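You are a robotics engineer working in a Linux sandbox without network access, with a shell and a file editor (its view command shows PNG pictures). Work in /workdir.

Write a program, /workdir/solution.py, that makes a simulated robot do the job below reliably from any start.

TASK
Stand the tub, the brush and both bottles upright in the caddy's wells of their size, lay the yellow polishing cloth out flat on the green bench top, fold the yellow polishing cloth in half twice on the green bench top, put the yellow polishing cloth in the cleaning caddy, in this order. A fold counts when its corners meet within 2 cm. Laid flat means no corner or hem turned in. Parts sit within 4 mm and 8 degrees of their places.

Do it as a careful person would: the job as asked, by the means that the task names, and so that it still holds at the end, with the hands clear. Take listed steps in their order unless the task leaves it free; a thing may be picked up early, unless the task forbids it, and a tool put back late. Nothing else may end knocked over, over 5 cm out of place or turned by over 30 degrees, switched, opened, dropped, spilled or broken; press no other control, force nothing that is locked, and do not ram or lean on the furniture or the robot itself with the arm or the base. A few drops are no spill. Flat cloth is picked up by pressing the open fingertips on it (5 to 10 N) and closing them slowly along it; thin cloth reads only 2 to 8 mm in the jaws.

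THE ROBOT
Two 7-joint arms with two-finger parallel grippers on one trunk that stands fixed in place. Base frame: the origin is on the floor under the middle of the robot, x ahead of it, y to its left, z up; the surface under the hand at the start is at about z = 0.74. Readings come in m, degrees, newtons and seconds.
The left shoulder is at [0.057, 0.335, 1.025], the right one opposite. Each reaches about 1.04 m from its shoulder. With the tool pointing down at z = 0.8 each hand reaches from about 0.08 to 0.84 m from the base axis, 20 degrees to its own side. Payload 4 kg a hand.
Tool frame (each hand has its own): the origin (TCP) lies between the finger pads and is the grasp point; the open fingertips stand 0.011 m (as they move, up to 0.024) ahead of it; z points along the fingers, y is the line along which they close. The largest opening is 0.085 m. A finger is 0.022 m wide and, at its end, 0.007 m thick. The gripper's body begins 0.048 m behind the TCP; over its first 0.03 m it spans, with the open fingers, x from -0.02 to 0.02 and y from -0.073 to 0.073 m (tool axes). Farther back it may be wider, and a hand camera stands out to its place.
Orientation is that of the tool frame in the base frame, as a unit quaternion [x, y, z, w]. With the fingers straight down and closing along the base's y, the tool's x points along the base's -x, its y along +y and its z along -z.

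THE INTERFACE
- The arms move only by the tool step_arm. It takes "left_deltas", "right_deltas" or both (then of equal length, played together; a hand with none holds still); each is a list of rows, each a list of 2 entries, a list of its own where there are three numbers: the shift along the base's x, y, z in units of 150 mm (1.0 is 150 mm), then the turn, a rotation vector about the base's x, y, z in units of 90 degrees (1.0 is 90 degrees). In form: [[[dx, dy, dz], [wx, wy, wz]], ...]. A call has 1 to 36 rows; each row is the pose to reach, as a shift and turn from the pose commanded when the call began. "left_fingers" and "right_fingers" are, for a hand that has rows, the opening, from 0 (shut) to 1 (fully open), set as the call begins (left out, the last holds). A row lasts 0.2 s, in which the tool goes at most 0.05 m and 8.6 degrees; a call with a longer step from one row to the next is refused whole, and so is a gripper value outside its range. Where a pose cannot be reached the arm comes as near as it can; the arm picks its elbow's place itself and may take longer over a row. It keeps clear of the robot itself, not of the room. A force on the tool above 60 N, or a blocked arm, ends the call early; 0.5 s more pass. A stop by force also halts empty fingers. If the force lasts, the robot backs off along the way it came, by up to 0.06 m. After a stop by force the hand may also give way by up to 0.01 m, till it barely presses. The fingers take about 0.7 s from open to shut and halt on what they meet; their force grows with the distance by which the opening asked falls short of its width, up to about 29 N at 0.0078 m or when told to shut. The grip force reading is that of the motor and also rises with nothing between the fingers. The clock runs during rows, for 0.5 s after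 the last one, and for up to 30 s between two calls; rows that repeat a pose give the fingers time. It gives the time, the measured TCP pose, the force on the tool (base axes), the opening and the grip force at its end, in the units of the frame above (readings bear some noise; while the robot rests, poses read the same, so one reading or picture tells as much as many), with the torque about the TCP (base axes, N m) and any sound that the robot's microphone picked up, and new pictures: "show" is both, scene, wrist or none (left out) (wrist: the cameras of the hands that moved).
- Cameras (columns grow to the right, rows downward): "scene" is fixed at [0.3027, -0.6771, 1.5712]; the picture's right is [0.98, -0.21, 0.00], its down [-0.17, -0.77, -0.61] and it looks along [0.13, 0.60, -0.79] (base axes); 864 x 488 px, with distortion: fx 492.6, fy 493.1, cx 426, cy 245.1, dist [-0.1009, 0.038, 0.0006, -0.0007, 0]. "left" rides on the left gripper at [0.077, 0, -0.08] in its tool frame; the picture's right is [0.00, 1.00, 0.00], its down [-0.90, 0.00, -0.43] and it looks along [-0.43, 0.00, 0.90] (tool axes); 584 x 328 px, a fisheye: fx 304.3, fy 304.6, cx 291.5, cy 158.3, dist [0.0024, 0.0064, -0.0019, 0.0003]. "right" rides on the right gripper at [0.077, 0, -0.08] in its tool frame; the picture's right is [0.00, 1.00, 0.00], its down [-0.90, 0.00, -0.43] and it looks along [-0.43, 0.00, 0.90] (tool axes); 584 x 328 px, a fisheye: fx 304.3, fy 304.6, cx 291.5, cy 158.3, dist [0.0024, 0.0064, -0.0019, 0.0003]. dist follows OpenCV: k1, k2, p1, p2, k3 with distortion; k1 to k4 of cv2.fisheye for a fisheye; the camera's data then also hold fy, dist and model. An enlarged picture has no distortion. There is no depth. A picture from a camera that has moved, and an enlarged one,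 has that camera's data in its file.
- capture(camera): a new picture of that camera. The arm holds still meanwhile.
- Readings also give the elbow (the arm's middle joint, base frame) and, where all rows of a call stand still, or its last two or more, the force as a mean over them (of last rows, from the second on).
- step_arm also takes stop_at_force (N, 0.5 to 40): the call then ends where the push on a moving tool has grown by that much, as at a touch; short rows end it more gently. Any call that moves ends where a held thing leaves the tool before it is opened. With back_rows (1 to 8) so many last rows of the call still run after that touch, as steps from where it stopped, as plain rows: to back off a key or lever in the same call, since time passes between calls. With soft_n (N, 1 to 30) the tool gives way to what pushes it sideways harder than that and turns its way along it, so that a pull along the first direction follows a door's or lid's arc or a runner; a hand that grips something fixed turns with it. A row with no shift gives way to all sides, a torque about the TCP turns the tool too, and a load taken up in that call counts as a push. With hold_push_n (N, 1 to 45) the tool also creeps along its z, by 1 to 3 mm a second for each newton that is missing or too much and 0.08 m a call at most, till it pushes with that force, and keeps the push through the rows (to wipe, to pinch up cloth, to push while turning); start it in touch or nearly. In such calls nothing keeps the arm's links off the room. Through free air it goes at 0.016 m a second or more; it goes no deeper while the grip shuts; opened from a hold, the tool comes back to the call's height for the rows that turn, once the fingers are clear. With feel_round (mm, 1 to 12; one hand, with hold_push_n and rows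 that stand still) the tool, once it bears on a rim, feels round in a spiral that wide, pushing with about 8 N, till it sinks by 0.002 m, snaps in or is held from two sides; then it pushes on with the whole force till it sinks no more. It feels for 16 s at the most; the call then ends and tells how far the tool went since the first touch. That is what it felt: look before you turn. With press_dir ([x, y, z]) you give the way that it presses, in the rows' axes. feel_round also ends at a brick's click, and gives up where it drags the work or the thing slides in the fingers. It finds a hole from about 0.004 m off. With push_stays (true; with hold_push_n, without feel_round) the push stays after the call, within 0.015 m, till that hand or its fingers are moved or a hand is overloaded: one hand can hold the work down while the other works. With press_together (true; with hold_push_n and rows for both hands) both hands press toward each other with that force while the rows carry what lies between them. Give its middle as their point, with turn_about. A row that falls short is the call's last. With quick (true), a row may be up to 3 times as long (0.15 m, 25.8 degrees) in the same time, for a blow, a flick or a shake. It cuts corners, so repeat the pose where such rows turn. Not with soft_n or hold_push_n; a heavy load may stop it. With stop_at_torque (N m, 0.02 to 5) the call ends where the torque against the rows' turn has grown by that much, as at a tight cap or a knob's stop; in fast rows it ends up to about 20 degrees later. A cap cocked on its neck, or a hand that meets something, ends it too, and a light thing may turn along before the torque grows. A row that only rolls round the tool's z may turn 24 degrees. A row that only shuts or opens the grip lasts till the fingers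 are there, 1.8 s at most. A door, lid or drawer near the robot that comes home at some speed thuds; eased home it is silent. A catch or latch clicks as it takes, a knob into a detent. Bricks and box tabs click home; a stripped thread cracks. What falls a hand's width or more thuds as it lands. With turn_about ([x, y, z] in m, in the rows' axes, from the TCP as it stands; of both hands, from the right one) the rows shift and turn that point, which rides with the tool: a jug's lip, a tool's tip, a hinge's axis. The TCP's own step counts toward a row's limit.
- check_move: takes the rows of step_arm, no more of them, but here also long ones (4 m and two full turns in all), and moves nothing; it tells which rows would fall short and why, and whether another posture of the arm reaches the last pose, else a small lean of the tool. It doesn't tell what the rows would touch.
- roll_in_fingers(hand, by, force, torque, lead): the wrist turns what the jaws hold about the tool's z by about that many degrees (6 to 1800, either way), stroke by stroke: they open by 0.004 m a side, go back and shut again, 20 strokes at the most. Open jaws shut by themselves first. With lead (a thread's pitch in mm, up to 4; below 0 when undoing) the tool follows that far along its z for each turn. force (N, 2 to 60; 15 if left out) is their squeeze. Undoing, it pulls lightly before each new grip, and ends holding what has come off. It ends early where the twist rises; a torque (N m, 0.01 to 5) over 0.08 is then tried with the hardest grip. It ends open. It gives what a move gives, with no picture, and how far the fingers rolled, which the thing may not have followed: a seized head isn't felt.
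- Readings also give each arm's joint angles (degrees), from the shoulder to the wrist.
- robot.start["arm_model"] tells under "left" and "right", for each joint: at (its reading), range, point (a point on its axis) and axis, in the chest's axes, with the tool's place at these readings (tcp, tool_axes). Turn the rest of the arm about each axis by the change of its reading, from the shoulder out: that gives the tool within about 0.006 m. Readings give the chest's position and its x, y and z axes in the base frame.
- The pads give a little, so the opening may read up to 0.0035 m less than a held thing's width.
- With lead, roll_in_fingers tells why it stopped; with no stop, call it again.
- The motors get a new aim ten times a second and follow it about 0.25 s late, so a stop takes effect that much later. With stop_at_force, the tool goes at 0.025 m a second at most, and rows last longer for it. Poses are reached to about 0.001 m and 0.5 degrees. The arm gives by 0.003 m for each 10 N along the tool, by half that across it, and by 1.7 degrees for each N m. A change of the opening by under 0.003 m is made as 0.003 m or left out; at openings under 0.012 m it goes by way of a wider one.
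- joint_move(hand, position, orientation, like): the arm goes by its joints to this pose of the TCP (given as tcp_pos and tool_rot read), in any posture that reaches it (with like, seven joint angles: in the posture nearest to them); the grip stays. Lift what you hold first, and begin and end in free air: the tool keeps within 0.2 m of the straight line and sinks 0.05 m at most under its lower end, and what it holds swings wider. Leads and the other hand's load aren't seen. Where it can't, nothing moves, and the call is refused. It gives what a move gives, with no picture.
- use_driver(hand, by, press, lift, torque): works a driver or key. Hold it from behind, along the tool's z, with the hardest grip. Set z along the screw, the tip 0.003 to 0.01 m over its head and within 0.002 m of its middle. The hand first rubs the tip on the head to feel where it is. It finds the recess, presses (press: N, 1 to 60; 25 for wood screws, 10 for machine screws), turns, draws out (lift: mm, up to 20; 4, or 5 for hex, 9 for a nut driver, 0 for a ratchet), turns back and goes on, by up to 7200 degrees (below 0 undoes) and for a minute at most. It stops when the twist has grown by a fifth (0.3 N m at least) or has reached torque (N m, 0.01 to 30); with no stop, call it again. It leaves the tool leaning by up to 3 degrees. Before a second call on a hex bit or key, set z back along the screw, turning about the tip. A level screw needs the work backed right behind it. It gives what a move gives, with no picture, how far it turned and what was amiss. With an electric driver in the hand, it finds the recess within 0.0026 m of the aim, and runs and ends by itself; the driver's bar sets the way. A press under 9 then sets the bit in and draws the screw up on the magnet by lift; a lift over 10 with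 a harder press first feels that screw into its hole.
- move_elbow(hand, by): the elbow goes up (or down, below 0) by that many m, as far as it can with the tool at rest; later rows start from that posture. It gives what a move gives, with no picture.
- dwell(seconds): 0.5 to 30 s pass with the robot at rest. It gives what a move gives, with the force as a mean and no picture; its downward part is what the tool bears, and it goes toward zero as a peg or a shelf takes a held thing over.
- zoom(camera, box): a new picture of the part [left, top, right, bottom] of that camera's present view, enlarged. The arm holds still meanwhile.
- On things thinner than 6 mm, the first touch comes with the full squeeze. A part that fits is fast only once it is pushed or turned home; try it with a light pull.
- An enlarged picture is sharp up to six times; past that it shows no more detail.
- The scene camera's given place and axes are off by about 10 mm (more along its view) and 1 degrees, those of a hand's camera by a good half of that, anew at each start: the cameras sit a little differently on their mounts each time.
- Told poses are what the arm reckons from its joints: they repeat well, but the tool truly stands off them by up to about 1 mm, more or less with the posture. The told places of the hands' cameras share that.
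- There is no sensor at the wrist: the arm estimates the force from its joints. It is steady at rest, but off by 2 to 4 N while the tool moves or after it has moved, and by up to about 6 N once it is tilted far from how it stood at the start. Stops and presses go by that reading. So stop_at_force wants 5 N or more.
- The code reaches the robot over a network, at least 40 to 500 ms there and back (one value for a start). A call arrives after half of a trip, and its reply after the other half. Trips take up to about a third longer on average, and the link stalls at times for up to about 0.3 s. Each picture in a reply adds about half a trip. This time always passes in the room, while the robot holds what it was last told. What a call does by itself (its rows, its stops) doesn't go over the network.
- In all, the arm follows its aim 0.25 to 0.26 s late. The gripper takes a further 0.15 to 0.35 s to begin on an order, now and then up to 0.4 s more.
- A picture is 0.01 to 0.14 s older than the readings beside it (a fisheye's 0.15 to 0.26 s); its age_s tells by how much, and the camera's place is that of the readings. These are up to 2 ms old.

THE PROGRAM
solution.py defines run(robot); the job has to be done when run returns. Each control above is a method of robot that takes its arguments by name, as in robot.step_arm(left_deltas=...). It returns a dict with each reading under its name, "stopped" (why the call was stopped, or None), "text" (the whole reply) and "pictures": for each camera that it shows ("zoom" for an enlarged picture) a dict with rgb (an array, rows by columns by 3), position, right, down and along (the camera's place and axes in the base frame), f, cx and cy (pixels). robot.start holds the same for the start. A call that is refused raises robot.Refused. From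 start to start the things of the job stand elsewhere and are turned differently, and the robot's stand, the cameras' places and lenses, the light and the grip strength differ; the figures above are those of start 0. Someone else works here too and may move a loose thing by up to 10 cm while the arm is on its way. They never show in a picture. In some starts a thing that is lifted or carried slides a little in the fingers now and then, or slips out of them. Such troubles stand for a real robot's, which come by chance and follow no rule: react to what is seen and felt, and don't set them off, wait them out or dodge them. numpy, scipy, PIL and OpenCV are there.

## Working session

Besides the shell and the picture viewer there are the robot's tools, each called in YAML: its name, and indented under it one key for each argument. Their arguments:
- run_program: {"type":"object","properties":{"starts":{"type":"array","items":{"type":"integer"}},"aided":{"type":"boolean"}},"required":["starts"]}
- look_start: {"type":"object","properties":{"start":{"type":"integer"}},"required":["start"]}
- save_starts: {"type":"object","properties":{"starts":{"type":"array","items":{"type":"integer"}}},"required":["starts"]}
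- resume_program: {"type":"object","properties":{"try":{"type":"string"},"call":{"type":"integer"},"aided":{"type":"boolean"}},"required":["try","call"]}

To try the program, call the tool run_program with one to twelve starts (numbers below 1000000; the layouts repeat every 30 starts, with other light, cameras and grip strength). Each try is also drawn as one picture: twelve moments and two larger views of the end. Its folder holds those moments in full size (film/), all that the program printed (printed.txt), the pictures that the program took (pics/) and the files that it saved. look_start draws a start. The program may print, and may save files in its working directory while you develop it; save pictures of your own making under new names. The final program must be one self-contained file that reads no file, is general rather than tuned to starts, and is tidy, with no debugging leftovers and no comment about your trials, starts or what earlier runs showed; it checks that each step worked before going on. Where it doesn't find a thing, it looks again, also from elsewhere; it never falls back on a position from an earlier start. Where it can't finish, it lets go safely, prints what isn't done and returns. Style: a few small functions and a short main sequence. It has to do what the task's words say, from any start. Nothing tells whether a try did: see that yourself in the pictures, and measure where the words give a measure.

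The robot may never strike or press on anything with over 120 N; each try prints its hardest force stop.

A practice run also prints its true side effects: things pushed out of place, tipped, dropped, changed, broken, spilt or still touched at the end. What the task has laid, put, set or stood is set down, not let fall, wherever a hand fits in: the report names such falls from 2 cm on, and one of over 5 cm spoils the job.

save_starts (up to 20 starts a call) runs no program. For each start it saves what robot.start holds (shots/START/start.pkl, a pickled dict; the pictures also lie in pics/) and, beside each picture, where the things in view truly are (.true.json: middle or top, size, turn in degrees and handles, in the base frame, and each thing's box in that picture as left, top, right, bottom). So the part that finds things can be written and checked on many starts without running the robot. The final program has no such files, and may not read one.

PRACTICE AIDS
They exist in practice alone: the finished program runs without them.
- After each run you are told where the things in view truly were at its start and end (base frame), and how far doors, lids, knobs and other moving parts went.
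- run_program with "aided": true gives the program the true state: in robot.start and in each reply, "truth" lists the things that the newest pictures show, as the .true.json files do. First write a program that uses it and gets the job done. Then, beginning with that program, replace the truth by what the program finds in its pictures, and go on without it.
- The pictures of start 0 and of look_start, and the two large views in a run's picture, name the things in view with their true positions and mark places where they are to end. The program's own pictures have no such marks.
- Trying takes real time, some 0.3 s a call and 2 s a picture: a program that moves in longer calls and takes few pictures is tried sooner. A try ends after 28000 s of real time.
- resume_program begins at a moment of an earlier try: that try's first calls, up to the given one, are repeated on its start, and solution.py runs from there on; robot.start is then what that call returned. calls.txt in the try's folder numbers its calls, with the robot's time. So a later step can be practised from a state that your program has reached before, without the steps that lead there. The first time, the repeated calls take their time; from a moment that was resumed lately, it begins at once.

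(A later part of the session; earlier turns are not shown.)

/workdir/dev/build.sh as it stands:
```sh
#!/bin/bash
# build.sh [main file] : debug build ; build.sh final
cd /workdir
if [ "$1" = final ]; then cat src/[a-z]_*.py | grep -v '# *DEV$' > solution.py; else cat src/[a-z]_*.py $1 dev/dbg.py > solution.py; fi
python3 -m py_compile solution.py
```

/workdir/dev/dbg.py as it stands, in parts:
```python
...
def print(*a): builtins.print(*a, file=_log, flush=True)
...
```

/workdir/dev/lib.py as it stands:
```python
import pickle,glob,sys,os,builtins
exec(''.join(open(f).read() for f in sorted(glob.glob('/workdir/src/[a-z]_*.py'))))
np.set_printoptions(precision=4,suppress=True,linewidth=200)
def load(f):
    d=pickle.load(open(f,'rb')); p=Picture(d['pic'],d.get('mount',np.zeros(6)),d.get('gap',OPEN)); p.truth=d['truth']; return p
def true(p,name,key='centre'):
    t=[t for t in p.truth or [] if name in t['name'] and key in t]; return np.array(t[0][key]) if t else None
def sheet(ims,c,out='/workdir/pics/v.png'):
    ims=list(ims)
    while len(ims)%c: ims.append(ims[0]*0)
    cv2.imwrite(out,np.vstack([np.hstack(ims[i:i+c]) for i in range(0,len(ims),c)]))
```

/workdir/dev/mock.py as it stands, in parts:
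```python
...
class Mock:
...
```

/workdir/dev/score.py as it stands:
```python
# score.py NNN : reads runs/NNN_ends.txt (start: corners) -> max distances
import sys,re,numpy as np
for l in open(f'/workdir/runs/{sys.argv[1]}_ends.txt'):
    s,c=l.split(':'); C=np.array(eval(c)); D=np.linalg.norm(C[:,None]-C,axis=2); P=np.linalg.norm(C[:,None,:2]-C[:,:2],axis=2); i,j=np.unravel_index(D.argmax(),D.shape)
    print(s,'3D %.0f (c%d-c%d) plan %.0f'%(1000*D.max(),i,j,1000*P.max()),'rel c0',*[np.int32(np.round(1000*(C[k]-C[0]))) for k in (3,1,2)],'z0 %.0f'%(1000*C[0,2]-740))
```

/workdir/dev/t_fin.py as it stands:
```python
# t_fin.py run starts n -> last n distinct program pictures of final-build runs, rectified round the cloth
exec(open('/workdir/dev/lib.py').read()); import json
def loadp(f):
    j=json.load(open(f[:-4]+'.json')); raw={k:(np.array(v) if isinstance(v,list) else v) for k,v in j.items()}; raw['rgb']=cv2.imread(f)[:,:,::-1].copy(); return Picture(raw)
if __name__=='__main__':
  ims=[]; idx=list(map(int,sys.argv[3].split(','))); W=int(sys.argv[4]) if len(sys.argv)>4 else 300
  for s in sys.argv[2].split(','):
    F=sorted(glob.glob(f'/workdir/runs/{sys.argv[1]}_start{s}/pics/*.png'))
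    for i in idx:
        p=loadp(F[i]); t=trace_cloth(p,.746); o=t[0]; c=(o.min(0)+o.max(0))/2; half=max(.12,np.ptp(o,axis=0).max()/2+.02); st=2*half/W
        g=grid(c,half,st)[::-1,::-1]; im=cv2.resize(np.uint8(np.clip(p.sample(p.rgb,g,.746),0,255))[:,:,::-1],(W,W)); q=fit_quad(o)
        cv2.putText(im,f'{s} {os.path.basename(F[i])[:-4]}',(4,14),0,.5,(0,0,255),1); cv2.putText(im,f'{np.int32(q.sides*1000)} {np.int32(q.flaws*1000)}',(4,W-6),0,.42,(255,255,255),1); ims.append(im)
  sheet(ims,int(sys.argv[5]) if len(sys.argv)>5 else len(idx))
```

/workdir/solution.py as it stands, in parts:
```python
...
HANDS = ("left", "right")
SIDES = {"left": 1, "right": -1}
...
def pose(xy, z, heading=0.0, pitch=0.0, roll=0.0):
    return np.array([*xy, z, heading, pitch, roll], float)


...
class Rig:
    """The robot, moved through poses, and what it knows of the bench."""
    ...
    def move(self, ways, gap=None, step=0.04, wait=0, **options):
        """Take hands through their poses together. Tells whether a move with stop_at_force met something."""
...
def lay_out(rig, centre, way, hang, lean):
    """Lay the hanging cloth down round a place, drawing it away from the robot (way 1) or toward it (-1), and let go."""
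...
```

```bash
cd /workdir && dev/build.sh >/dev/null && cat > dev/t_slip.py <<'E'
import sys; sys.argv=['x']; __name__='m'
exec(open('/workdir/dev/lib.py').read()); exec(open('/workdir/dev/mock.py').read().split("    def capture")[0])
class M2(Mock):
    n=0; cut=None
    def step_arm(s,**k):
        cut,s.cut=s.cut,None
        if cut:
            for h in HANDS: k[h+'_deltas']=k[h+'_deltas'][:cut]
        r=Mock.step_arm(s,**k); r['left_finger_gap']=r['right_finger_gap']=.003
        if cut: r['stopped']='stopped in row 27 (right hand): the held thing left the tool; the commanded pose is now the measured one'
        print('  rows',len(k['right_deltas']),np.round(r['right_tcp_pos'],3))
        return r
for cut in (None,3,15,27,33):
    robot=M2('x_start4'); rig=Rig(robot); rig.spot=np.array([.49,-.25])
    rig.move({h:pose(rig.spot+[0,s*.135],1.1,-90*s) for h,s in SIDES.items()}); robot.cut=cut; print('cut',cut)
    lay_out(rig,rig.spot,-1,.28,15)
E
timeout 100 python3 dev/t_slip.py 2>&1 | tail -45; dev/build.sh final && cp solution.py final_061.py && diff final_059.py solution.py
```

```text
  rows 36 [ 0.471 -0.329  1.112]
  rows 14 [ 0.49  -0.385  1.124]
cut None
  rows 29 [ 0.353 -0.385  0.785]
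  rows 2 [ 0.357 -0.385  0.774]
  rows 2 [ 0.357 -0.385  0.774]
  rows 36 [ 0.471 -0.329  1.112]
  rows 14 [ 0.49  -0.385  1.124]
cut 3
  rows 3 [ 0.558 -0.408  1.115]
The cloth slipped from one hand; the other lays it down.
  rows 24 [ 0.353 -0.385  0.785]
  rows 2 [ 0.357 -0.385  0.774]
  rows 2 [ 0.357 -0.385  0.774]
  rows 36 [ 0.471 -0.329  1.112]
  rows 14 [ 0.49  -0.385  1.124]
cut 15
  rows 15 [ 0.699 -0.453  1.047]
The cloth slipped from one hand; the other lays it down.
  rows 14 [ 0.353 -0.385  0.785]
  rows 2 [ 0.357 -0.385  0.774]
  rows 2 [ 0.357 -0.385  0.774]
  rows 36 [ 0.471 -0.329  1.112]
  rows 14 [ 0.49  -0.385  1.124]
cut 27
  rows 27 [ 0.403 -0.385  0.819]
The cloth slipped from one hand; the other lays it down.
  rows 2 [ 0.353 -0.385  0.785]
  rows 2 [ 0.357 -0.385  0.774]
  rows 2 [ 0.357 -0.385  0.774]
  rows 36 [ 0.471 -0.329  1.112]
  rows 14 [ 0.49  -0.385  1.124]
cut 33
  rows 29 [ 0.353 -0.385  0.785]
The cloth slipped from one hand; the other lays it down.
  rows 1 [ 0.353 -0.385  0.785]
  rows 2 [ 0.357 -0.385  0.774]
  rows 2 [ 0.357 -0.385  0.774]
759,760c759,767
<     carry(rig, [(*(end - toward * travel * (1 - part) - [0, sidle * max(1 - 2 * part, 0)]), BENCH + z, *(-toward * np.interp(part, [0.3, 0.9], leans)))
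<                 for part, z in profile], **options)
---
>     way = [(*(end - toward * travel * (1 - part) - [0, sidle * max(1 - 2 * part, 0)]), BENCH + z, *(-toward * np.interp(part, [0.3, 0.9], leans)))
>            for part, z in profile]
>     try:
>         carry(rig, way, **options)
>     except Trouble as trouble:
>         if "left the tool" not in str(trouble):
>             raise
>         print("The cloth slipped from one hand; the other lays it down.")
>         carry(rig, [point for point in way[:-1] if point[2] < rig.pose["right"][2]] + way[-1:], **options)
1010c1017
<     for turns_left in range(17, 0, -1):
---
>     for turns_left in range(20, 0, -1):
```

run_program:
  starts: [351,352,353,354,355,356,357,358,359,360,361,362]

```text
start 351: the program ran to its end; ended at 493 s after 196 calls; force stops 0; side effects: none; picture: runs/061_start351/film.png
truly, at the start (base frame, m): cleaning caddy middle [0.541, 0.121, 0.754], turned -92.0 degrees; green swab tub middle [0.369, 0.243, 0.78], turned -90.0 degrees; blue screen spray middle [0.369, 0.113, 0.792], turned -90.0 degrees; red keyboard brush middle [0.369, 0.175, 0.78], turned -90.0 degrees; orange dropper bottle middle [0.369, 0.055, 0.779], turned -90.0 degrees; yellow polishing cloth middle [0.495, -0.287, 0.759], its own corners [[0.562, -0.31, 0.741], [0.572, -0.216, 0.741], [0.405, -0.304, 0.741], [0.491, -0.413, 0.741]], 25% lying open; green bench top top [0.63, -0.305, 0.74], turned -90.0 degrees; cleaning caddy top [0.542, 0.155, 0.744], turned -92.0 degrees; bottle tray middle [0.369, 0.155, 0.744], turned -90.0 degrees
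truly, at the end (base frame, m): cleaning caddy middle [0.541, 0.121, 0.754], turned -92.0 degrees; green swab tub middle [0.615, 0.01, 0.78], turned -90.0 degrees; blue screen spray middle [0.55, 0.012, 0.792], turned -90.0 degrees; red keyboard brush middle [0.497, 0.012, 0.78], turned -90.0 degrees; orange dropper bottle middle [0.45, 0.014, 0.779], turned -90.0 degrees; yellow polishing cloth middle [0.587, 0.164, 0.752], its own corners [[0.642, 0.089, 0.776], [0.637, 0.096, 0.782], [0.637, 0.087, 0.772], [0.644, 0.093, 0.774]], 23% lying open; green bench top top [0.63, -0.305, 0.74], turned -90.0 degrees; cleaning caddy top [0.542, 0.155, 0.744], turned -92.0 degrees; bottle tray middle [0.369, 0.155, 0.744], turned -90.0 degrees
The items stand in their wells and the folded cloth lies in the caddy.

start 352: the program ran to its end; ended at 521 s after 202 calls; force stops 0; side effects: none; picture: runs/061_start352/film.png
truly, at the start (base frame, m): cleaning caddy middle [0.453, 0.162, 0.754], turned -90.0 degrees; green swab tub middle [0.269, 0.283, 0.78], turned -97.0 degrees; blue screen spray middle [0.254, 0.153, 0.792], turned -97.0 degrees; red keyboard brush middle [0.261, 0.215, 0.78], turned -97.0 degrees; orange dropper bottle middle [0.248, 0.096, 0.779], turned -97.0 degrees; yellow polishing cloth middle [0.395, -0.237, 0.759], its own corners [[0.462, -0.26, 0.741], [0.472, -0.166, 0.741], [0.305, -0.254, 0.741], [0.391, -0.363, 0.741]], 25% lying open; green bench top top [0.53, -0.255, 0.74], turned -90.0 degrees; cleaning caddy top [0.453, 0.196, 0.744], turned -90.0 degrees; bottle tray middle [0.259, 0.195, 0.744], turned -97.0 degrees
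truly, at the end (base frame, m): cleaning caddy middle [0.454, 0.162, 0.754], turned -90.0 degrees; green swab tub middle [0.53, 0.052, 0.78], turned -97.0 degrees; blue screen spray middle [0.466, 0.052, 0.792], turned -97.0 degrees; red keyboard brush middle [0.411, 0.052, 0.78], turned -96.0 degrees; orange dropper bottle middle [0.366, 0.051, 0.779], turned -97.0 degrees; yellow polishing cloth middle [0.493, 0.204, 0.751], its own corners [[0.557, 0.125, 0.763], [0.551, 0.137, 0.772], [0.543, 0.132, 0.771], [0.557, 0.127, 0.759]], 24% lying open; green bench top top [0.53, -0.255, 0.74], turned -90.0 degrees; cleaning caddy top [0.453, 0.196, 0.744], turned -90.0 degrees; bottle tray middle [0.259, 0.195, 0.744], turned -97.0 degrees
The items stand in their wells and the folded cloth lies in the caddy.

start 353: the program ran to its end; ended at 459 s after 199 calls; force stops 0; side effects: none; picture: runs/061_start353/film.png
truly, at the start (base frame, m): cleaning caddy middle [0.505, 0.27, 0.754], turned -90.0 degrees; green swab tub middle [0.332, 0.367, 0.78], turned -91.0 degrees; blue screen spray middle [0.329, 0.237, 0.792], turned -91.0 degrees; red keyboard brush middle [0.33, 0.299, 0.78], turned -91.0 degrees; orange dropper bottle middle [0.327, 0.179, 0.779], turned -91.0 degrees; yellow polishing cloth middle [0.445, -0.137, 0.759], its own corners [[0.512, -0.16, 0.741], [0.522, -0.066, 0.741], [0.355, -0.154, 0.741], [0.441, -0.263, 0.741]], 25% lying open; green bench top top [0.58, -0.155, 0.74], turned -90.0 degrees; cleaning caddy top [0.505, 0.304, 0.744], turned -90.0 degrees; bottle tray middle [0.33, 0.279, 0.744], turned -91.0 degrees
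truly, at the end (base frame, m): cleaning caddy middle [0.505, 0.27, 0.754], turned -90.0 degrees; green swab tub middle [0.582, 0.161, 0.78], turned -92.0 degrees; blue screen spray middle [0.517, 0.16, 0.792], turned -92.0 degrees; red keyboard brush middle [0.464, 0.16, 0.78], turned -92.0 degrees; orange dropper bottle middle [0.417, 0.16, 0.779], turned -92.0 degrees; yellow polishing cloth middle [0.536, 0.313, 0.75], its own corners [[0.608, 0.239, 0.757], [0.606, 0.24, 0.763], [0.607, 0.242, 0.766], [0.608, 0.24, 0.754]], 25% lying open; green bench top top [0.58, -0.155, 0.74], turned -90.0 degrees; cleaning caddy top [0.505, 0.304, 0.744], turned -90.0 degrees; bottle tray middle [0.33, 0.279, 0.744], turned -91.0 degrees
The items stand in their wells and the folded cloth lies in the caddy.

start 354: the program ran to its end; ended at 478 s after 196 calls; force stops 0; side effects: none; picture: runs/061_start354/film.png
truly, at the start (base frame, m): cleaning caddy middle [0.54, 0.059, 0.754], turned -89.0 degrees; green swab tub middle [0.352, 0.177, 0.78], turned -89.0 degrees; blue screen spray middle [0.354, 0.047, 0.792], turned -89.0 degrees; red keyboard brush middle [0.353, 0.109, 0.78], turned -89.0 degrees; orange dropper bottle middle [0.355, -0.011, 0.779], turned -89.0 degrees; yellow polishing cloth middle [0.495, -0.337, 0.759], its own corners [[0.562, -0.36, 0.741], [0.572, -0.266, 0.741], [0.405, -0.354, 0.741], [0.491, -0.463, 0.741]], 25% lying open; green bench top top [0.63, -0.355, 0.74], turned -90.0 degrees; cleaning caddy top [0.54, 0.093, 0.744], turned -89.0 degrees; bottle tray middle [0.353, 0.089, 0.744], turned -89.0 degrees
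truly, at the end (base frame, m): cleaning caddy middle [0.54, 0.059, 0.754], turned -89.0 degrees; green swab tub middle [0.618, -0.052, 0.78], turned -89.0 degrees; blue screen spray middle [0.554, -0.052, 0.792], turned -89.0 degrees; red keyboard brush middle [0.499, -0.052, 0.78], turned -89.0 degrees; orange dropper bottle middle [0.453, -0.053, 0.779], turned -89.0 degrees; yellow polishing cloth middle [0.584, 0.1, 0.752], its own corners [[0.643, 0.019, 0.764], [0.643, 0.02, 0.767], [0.64, 0.022, 0.774], [0.644, 0.027, 0.769]], 22% lying open; green bench top top [0.63, -0.355, 0.74], turned -90.0 degrees; cleaning caddy top [0.54, 0.093, 0.744], turned -89.0 degrees; bottle tray middle [0.353, 0.089, 0.744], turned -89.0 degrees
The items stand in their wells and the folded cloth lies in the caddy.

start 355: the program ran to its end; ended at 457 s after 196 calls; force stops 0; side effects: none; picture: runs/061_start355/film.png
truly, at the start (base frame, m): cleaning caddy middle [0.496, 0.08, 0.754], turned -89.0 degrees; green swab tub middle [0.318, 0.171, 0.78], turned -98.0 degrees; blue screen spray middle [0.301, 0.042, 0.792], turned -98.0 degrees; red keyboard brush middle [0.309, 0.104, 0.78], turned -98.0 degrees; orange dropper bottle middle [0.293, -0.015, 0.779], turned -98.0 degrees; yellow polishing cloth middle [0.445, -0.337, 0.759], its own corners [[0.512, -0.36, 0.741], [0.522, -0.266, 0.741], [0.355, -0.354, 0.741], [0.441, -0.463, 0.741]], 25% lying open; green bench top top [0.58, -0.355, 0.74], turned -90.0 degrees; cleaning caddy top [0.496, 0.114, 0.744], turned -89.0 degrees; bottle tray middle [0.306, 0.084, 0.744], turned -98.0 degrees
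truly, at the end (base frame, m): cleaning caddy middle [0.496, 0.08, 0.754], turned -89.0 degrees; green swab tub middle [0.574, -0.03, 0.78], turned -96.0 degrees; blue screen spray middle [0.511, -0.03, 0.792], turned -98.0 degrees; red keyboard brush middle [0.457, -0.032, 0.78], turned -97.0 degrees; orange dropper bottle middle [0.41, -0.033, 0.779], turned -98.0 degrees; yellow polishing cloth middle [0.533, 0.129, 0.751], its own corners [[0.598, 0.058, 0.768], [0.602, 0.067, 0.775], [0.595, 0.058, 0.773], [0.6, 0.064, 0.766]], 23% lying open; green bench top top [0.58, -0.355, 0.74], turned -90.0 degrees; cleaning caddy top [0.496, 0.114, 0.744], turned -89.0 degrees; bottle tray middle [0.306, 0.084, 0.744], turned -98.0 degrees
The items stand in their wells and the folded cloth lies in the caddy.

start 356: the program ran to its end; ended at 506 s after 196 calls; force stops 0; side effects: none; picture: runs/061_start356/film.png
truly, at the start (base frame, m): cleaning caddy middle [0.549, 0.141, 0.754], turned -89.0 degrees; green swab tub middle [0.378, 0.229, 0.78], turned -89.0 degrees; blue screen spray middle [0.38, 0.099, 0.792], turned -89.0 degrees; red keyboard brush middle [0.379, 0.161, 0.78], turned -89.0 degrees; orange dropper bottle middle [0.382, 0.041, 0.779], turned -89.0 degrees; yellow polishing cloth middle [0.495, -0.287, 0.759], its own corners [[0.562, -0.31, 0.741], [0.572, -0.216, 0.741], [0.405, -0.304, 0.741], [0.491, -0.413, 0.741]], 25% lying open; green bench top top [0.63, -0.305, 0.74], turned -90.0 degrees; cleaning caddy top [0.549, 0.175, 0.744], turned -89.0 degrees; bottle tray middle [0.38, 0.141, 0.744], turned -89.0 degrees
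truly, at the end (base frame, m): cleaning caddy middle [0.549, 0.141, 0.754], turned -89.0 degrees; green swab tub middle [0.627, 0.032, 0.78], turned -89.0 degrees; blue screen spray middle [0.563, 0.032, 0.792], turned -89.0 degrees; red keyboard brush middle [0.509, 0.03, 0.78], turned -89.0 degrees; orange dropper bottle middle [0.463, 0.03, 0.779], turned -90.0 degrees; yellow polishing cloth middle [0.585, 0.19, 0.752], its own corners [[0.652, 0.11, 0.754], [0.648, 0.111, 0.766], [0.652, 0.121, 0.765], [0.653, 0.12, 0.758]], 24% lying open; green bench top top [0.63, -0.305, 0.74], turned -90.0 degrees; cleaning caddy top [0.549, 0.175, 0.744], turned -89.0 degrees; bottle tray middle [0.38, 0.141, 0.744], turned -89.0 degrees
The items stand in their wells and the folded cloth lies in the caddy.

start 357: the program ran to its end; ended at 455 s after 202 calls; force stops 0; side effects: none; picture: runs/061_start357/film.png
truly, at the start (base frame, m): cleaning caddy middle [0.45, 0.105, 0.754], turned -90.0 degrees; green swab tub middle [0.277, 0.22, 0.78], turned -91.0 degrees; blue screen spray middle [0.276, 0.09, 0.792], turned -91.0 degrees; red keyboard brush middle [0.276, 0.152, 0.78], turned -91.0 degrees; orange dropper bottle middle [0.275, 0.032, 0.779], turned -91.0 degrees; yellow polishing cloth middle [0.395, -0.287, 0.759], its own corners [[0.462, -0.31, 0.741], [0.472, -0.216, 0.741], [0.305, -0.304, 0.741], [0.391, -0.413, 0.741]], 25% lying open; green bench top top [0.53, -0.305, 0.74], turned -90.0 degrees; cleaning caddy top [0.45, 0.139, 0.744], turned -90.0 degrees; bottle tray middle [0.276, 0.132, 0.744], turned -91.0 degrees
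truly, at the end (base frame, m): cleaning caddy middle [0.45, 0.105, 0.754], turned -90.0 degrees; green swab tub middle [0.527, -0.006, 0.78], turned -91.0 degrees; blue screen spray middle [0.463, -0.006, 0.792], turned -91.0 degrees; red keyboard brush middle [0.409, -0.006, 0.78], turned -92.0 degrees; orange dropper bottle middle [0.362, -0.007, 0.779], turned -91.0 degrees; yellow polishing cloth middle [0.489, 0.144, 0.752], its own corners [[0.553, 0.061, 0.759], [0.547, 0.069, 0.768], [0.546, 0.068, 0.77], [0.552, 0.066, 0.756]], 23% lying open; green bench top top [0.53, -0.305, 0.74], turned -90.0 degrees; cleaning caddy top [0.449, 0.139, 0.744], turned -90.0 degrees; bottle tray middle [0.276, 0.132, 0.744], turned -91.0 degrees
The items stand in their wells and the folded cloth lies in the caddy.

start 358: the program ran to its end; ended at 441 s after 193 calls; force stops 0; side effects: none; picture: runs/061_start358/film.png
truly, at the start (base frame, m): cleaning caddy middle [0.546, 0.179, 0.754], turned -88.0 degrees; green swab tub middle [0.363, 0.278, 0.78], turned -91.0 degrees; blue screen spray middle [0.362, 0.148, 0.792], turned -91.0 degrees; red keyboard brush middle [0.362, 0.21, 0.78], turned -91.0 degrees; orange dropper bottle middle [0.361, 0.09, 0.779], turned -91.0 degrees; yellow polishing cloth middle [0.495, -0.237, 0.759], its own corners [[0.562, -0.26, 0.741], [0.572, -0.166, 0.741], [0.405, -0.254, 0.741], [0.491, -0.363, 0.741]], 25% lying open; green bench top top [0.63, -0.255, 0.74], turned -90.0 degrees; cleaning caddy top [0.545, 0.213, 0.744], turned -88.0 degrees; bottle tray middle [0.362, 0.19, 0.744], turned -91.0 degrees
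truly, at the end (base frame, m): cleaning caddy middle [0.546, 0.179, 0.754], turned -88.0 degrees; green swab tub middle [0.625, 0.072, 0.78], turned -96.0 degrees; blue screen spray middle [0.562, 0.069, 0.792], turned -91.0 degrees; red keyboard brush middle [0.507, 0.068, 0.78], turned -91.0 degrees; orange dropper bottle middle [0.461, 0.066, 0.779], turned -95.0 degrees; yellow polishing cloth middle [0.589, 0.23, 0.755], its own corners [[0.65, 0.146, 0.763], [0.648, 0.15, 0.769], [0.642, 0.153, 0.773], [0.638, 0.192, 0.794]], 22% lying open; green bench top top [0.63, -0.255, 0.74], turned -90.0 degrees; cleaning caddy top [0.545, 0.213, 0.744], turned -88.0 degrees; bottle tray middle [0.362, 0.19, 0.744], turned -91.0 degrees
The items stand in their wells and the folded cloth lies in the caddy.

start 359: the program ran to its end; ended at 448 s after 193 calls; force stops 0; side effects: none; picture: runs/061_start359/film.png
truly, at the start (base frame, m): cleaning caddy middle [0.545, 0.229, 0.754], turned -92.0 degrees; green swab tub middle [0.353, 0.311, 0.78], turned -87.0 degrees; blue screen spray middle [0.361, 0.182, 0.792], turned -87.0 degrees; red keyboard brush middle [0.358, 0.244, 0.78], turned -87.0 degrees; orange dropper bottle middle [0.365, 0.124, 0.779], turned -87.0 degrees; yellow polishing cloth middle [0.495, -0.187, 0.759], its own corners [[0.562, -0.21, 0.741], [0.572, -0.116, 0.741], [0.405, -0.204, 0.741], [0.491, -0.313, 0.741]], 25% lying open; green bench top top [0.63, -0.205, 0.74], turned -90.0 degrees; cleaning caddy top [0.546, 0.263, 0.744], turned -92.0 degrees; bottle tray middle [0.359, 0.224, 0.744], turned -87.0 degrees
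truly, at the end (base frame, m): cleaning caddy middle [0.545, 0.229, 0.754], turned -92.0 degrees; green swab tub middle [0.618, 0.117, 0.78], turned -92.0 degrees; blue screen spray middle [0.554, 0.119, 0.792], turned -86.0 degrees; red keyboard brush middle [0.5, 0.121, 0.78], turned -87.0 degrees; orange dropper bottle middle [0.454, 0.122, 0.779], turned -87.0 degrees; yellow polishing cloth middle [0.583, 0.272, 0.751], its own corners [[0.647, 0.191, 0.761], [0.647, 0.197, 0.771], [0.638, 0.194, 0.768], [0.647, 0.194, 0.756]], 24% lying open; green bench top top [0.63, -0.205, 0.74], turned -90.0 degrees; cleaning caddy top [0.546, 0.263, 0.744], turned -92.0 degrees; bottle tray middle [0.359, 0.224, 0.744], turned -87.0 degrees
The items stand in their wells and the folded cloth lies in the caddy.

start 360: the program ran to its end; ended at 459 s after 196 calls; force stops 0; side effects: none; picture: runs/061_start360/film.png
truly, at the start (base frame, m): cleaning caddy middle [0.538, 0.09, 0.754], turned -91.0 degrees; green swab tub middle [0.362, 0.18, 0.78], turned -91.0 degrees; blue screen spray middle [0.361, 0.05, 0.792], turned -91.0 degrees; red keyboard brush middle [0.361, 0.112, 0.78], turned -91.0 degrees; orange dropper bottle middle [0.36, -0.008, 0.779], turned -91.0 degrees; yellow polishing cloth middle [0.495, -0.337, 0.759], its own corners [[0.562, -0.36, 0.741], [0.572, -0.266, 0.741], [0.405, -0.354, 0.741], [0.491, -0.463, 0.741]], 25% lying open; green bench top top [0.63, -0.355, 0.74], turned -90.0 degrees; cleaning caddy top [0.538, 0.124, 0.744], turned -91.0 degrees; bottle tray middle [0.361, 0.092, 0.744], turned -91.0 degrees
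truly, at the end (base frame, m): cleaning caddy middle [0.538, 0.09, 0.754], turned -91.0 degrees; green swab tub middle [0.613, -0.022, 0.78], turned -91.0 degrees; blue screen spray middle [0.548, -0.02, 0.792], turned -90.0 degrees; red keyboard brush middle [0.494, -0.019, 0.78], turned -91.0 degrees; orange dropper bottle middle [0.448, -0.019, 0.779], turned -91.0 degrees; yellow polishing cloth middle [0.58, 0.136, 0.752], its own corners [[0.64, 0.065, 0.776], [0.639, 0.066, 0.78], [0.637, 0.058, 0.766], [0.64, 0.072, 0.777]], 23% lying open; green bench top top [0.63, -0.355, 0.74], turned -90.0 degrees; cleaning caddy top [0.538, 0.124, 0.744], turned -91.0 degrees; bottle tray middle [0.361, 0.092, 0.744], turned -91.0 degrees
The items stand in their wells and the folded cloth lies in the caddy.

start 361: the program ran to its end; ended at 503 s after 202 calls; force stops 0; side effects: none; picture: runs/061_start361/film.png
truly, at the start (base frame, m): cleaning caddy middle [0.447, 0.107, 0.754], turned -92.0 degrees; green swab tub middle [0.26, 0.197, 0.78], turned -94.0 degrees; blue screen spray middle [0.251, 0.067, 0.792], turned -94.0 degrees; red keyboard brush middle [0.255, 0.129, 0.78], turned -94.0 degrees; orange dropper bottle middle [0.248, 0.009, 0.779], turned -94.0 degrees; yellow polishing cloth middle [0.395, -0.287, 0.759], its own corners [[0.462, -0.31, 0.741], [0.472, -0.216, 0.741], [0.305, -0.304, 0.741], [0.391, -0.413, 0.741]], 25% lying open; green bench top top [0.53, -0.305, 0.74], turned -90.0 degrees; cleaning caddy top [0.448, 0.141, 0.744], turned -92.0 degrees; bottle tray middle [0.254, 0.109, 0.744], turned -94.0 degrees
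truly, at the end (base frame, m): cleaning caddy middle [0.447, 0.107, 0.754], turned -92.0 degrees; green swab tub middle [0.52, -0.005, 0.78], turned -95.0 degrees; blue screen spray middle [0.455, -0.004, 0.792], turned -97.0 degrees; red keyboard brush middle [0.402, -0.003, 0.78], turned -96.0 degrees; orange dropper bottle middle [0.356, -0.001, 0.779], turned -94.0 degrees; yellow polishing cloth middle [0.49, 0.156, 0.752], its own corners [[0.548, 0.084, 0.775], [0.542, 0.086, 0.78], [0.533, 0.079, 0.771], [0.55, 0.085, 0.772]], 23% lying open; green bench top top [0.53, -0.305, 0.74], turned -90.0 degrees; cleaning caddy top [0.448, 0.141, 0.744], turned -92.0 degrees; bottle tray middle [0.254, 0.109, 0.744], turned -94.0 degrees
The items stand in their wells and the folded cloth lies in the caddy.

start 362: the program ran to its end; ended at 531 s after 202 calls; force stops 0; side effects: none; picture: runs/061_start362/film.png
truly, at the start (base frame, m): cleaning caddy middle [0.489, 0.108, 0.754], turned -89.0 degrees; green swab tub middle [0.318, 0.208, 0.78], turned -90.0 degrees; blue screen spray middle [0.318, 0.078, 0.792], turned -90.0 degrees; red keyboard brush middle [0.318, 0.14, 0.78], turned -90.0 degrees; orange dropper bottle middle [0.318, 0.02, 0.779], turned -90.0 degrees; yellow polishing cloth middle [0.445, -0.287, 0.759], its own corners [[0.512, -0.31, 0.741], [0.522, -0.216, 0.741], [0.355, -0.304, 0.741], [0.441, -0.413, 0.741]], 25% lying open; green bench top top [0.58, -0.305, 0.74], turned -90.0 degrees; cleaning caddy top [0.488, 0.142, 0.744], turned -89.0 degrees; bottle tray middle [0.318, 0.12, 0.744], turned -90.0 degrees
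truly, at the end (base frame, m): cleaning caddy middle [0.489, 0.108, 0.754], turned -89.0 degrees; green swab tub middle [0.566, 0.0, 0.78], turned -90.0 degrees; blue screen spray middle [0.502, -0.001, 0.792], turned -90.0 degrees; red keyboard brush middle [0.448, -0.002, 0.78], turned -97.0 degrees; orange dropper bottle middle [0.401, -0.002, 0.779], turned -93.0 degrees; yellow polishing cloth middle [0.53, 0.156, 0.752], its own corners [[0.59, 0.079, 0.77], [0.583, 0.086, 0.777], [0.581, 0.083, 0.771], [0.592, 0.086, 0.767]], 24% lying open; green bench top top [0.58, -0.305, 0.74], turned -90.0 degrees; cleaning caddy top [0.488, 0.142, 0.744], turned -89.0 degrees; bottle tray middle [0.318, 0.12, 0.744], turned -90.0 degrees
The items stand in their wells and the folded cloth lies in the caddy.
```

```bash
cd /workdir && cat > runs/061_ends.txt <<'E'
351:[[0.642, 0.089, 0.776], [0.637, 0.096, 0.782], [0.637, 0.087, 0.772], [0.644, 0.093, 0.774]]
352:[[0.557, 0.125, 0.763], [0.551, 0.137, 0.772], [0.543, 0.132, 0.771], [0.557, 0.127, 0.759]]
353:[[0.608, 0.239, 0.757], [0.606, 0.24, 0.763], [0.607, 0.242, 0.766], [0.608, 0.24, 0.754]]
354:[[0.643, 0.019, 0.764], [0.643, 0.02, 0.767], [0.64, 0.022, 0.774], [0.644, 0.027, 0.769]]
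355:[[0.598, 0.058, 0.768], [0.602, 0.067, 0.775], [0.595, 0.058, 0.773], [0.6, 0.064, 0.766]]
356:[[0.652, 0.11, 0.754], [0.648, 0.111, 0.766], [0.652, 0.121, 0.765], [0.653, 0.12, 0.758]]
357:[[0.553, 0.061, 0.759], [0.547, 0.069, 0.768], [0.546, 0.068, 0.77], [0.552, 0.066, 0.756]]
358:[[0.65, 0.146, 0.763], [0.648, 0.15, 0.769], [0.642, 0.153, 0.773], [0.638, 0.192, 0.794]]
359:[[0.647, 0.191, 0.761], [0.647, 0.197, 0.771], [0.638, 0.194, 0.768], [0.647, 0.194, 0.756]]
360:[[0.64, 0.065, 0.776], [0.639, 0.066, 0.78], [0.637, 0.058, 0.766], [0.64, 0.072, 0.777]]
361:[[0.548, 0.084, 0.775], [0.542, 0.086, 0.78], [0.533, 0.079, 0.771], [0.55, 0.085, 0.772]]
362:[[0.59, 0.079, 0.77], [0.583, 0.086, 0.777], [0.581, 0.083, 0.771], [0.592, 0.086, 0.767]]
E
python3 dev/score.py 061; python3 dev/t_fin.py 061 351,352,353,354,355,356,357,358,359,360,361,362 -10,-9,-5,-2 220 8
```

```text
351 3D 13 (c1-c2) plan 9 rel c0 [ 2  4 -2] [-5  7  6] [-5 -2 -4] z0 36
352 3D 19 (c2-c3) plan 16 rel c0 [ 0  2 -4] [-6 12  9] [-14   7   8] z0 23
353 3D 12 (c2-c3) plan 3 rel c0 [ 0  1 -3] [-2  1  6] [-1  3  9] z0 17
354 3D 11 (c0-c2) plan 8 rel c0 [1 8 5] [0 1 3] [-3  3 10] z0 24
355 3D 12 (c0-c1) plan 11 rel c0 [ 2  6 -2] [4 9 7] [-3  0  5] z0 28
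356 3D 16 (c0-c2) plan 11 rel c0 [ 1 10  4] [-4  1 12] [ 0 11 11] z0 14
357 3D 15 (c2-c3) plan 10 rel c0 [-1  5 -3] [-6  8  9] [-7  7 11] z0 19
358 3D 57 (c0-c3) plan 48 rel c0 [-12  46  31] [-2  4  6] [-8  7 10] z0 23
359 3D 15 (c1-c3) plan 9 rel c0 [ 0  3 -5] [ 0  6 10] [-9  3  7] z0 21
360 3D 18 (c2-c3) plan 14 rel c0 [0 7 1] [-1  1  4] [ -3  -7 -10] z0 36
361 3D 18 (c2-c3) plan 18 rel c0 [ 2  1 -3] [-6  2  5] [-15  -5  -4] z0 35
362 3D 13 (c1-c3) plan 11 rel c0 [ 2  7 -3] [-7  7  7] [-9  4  1] z0 30
```

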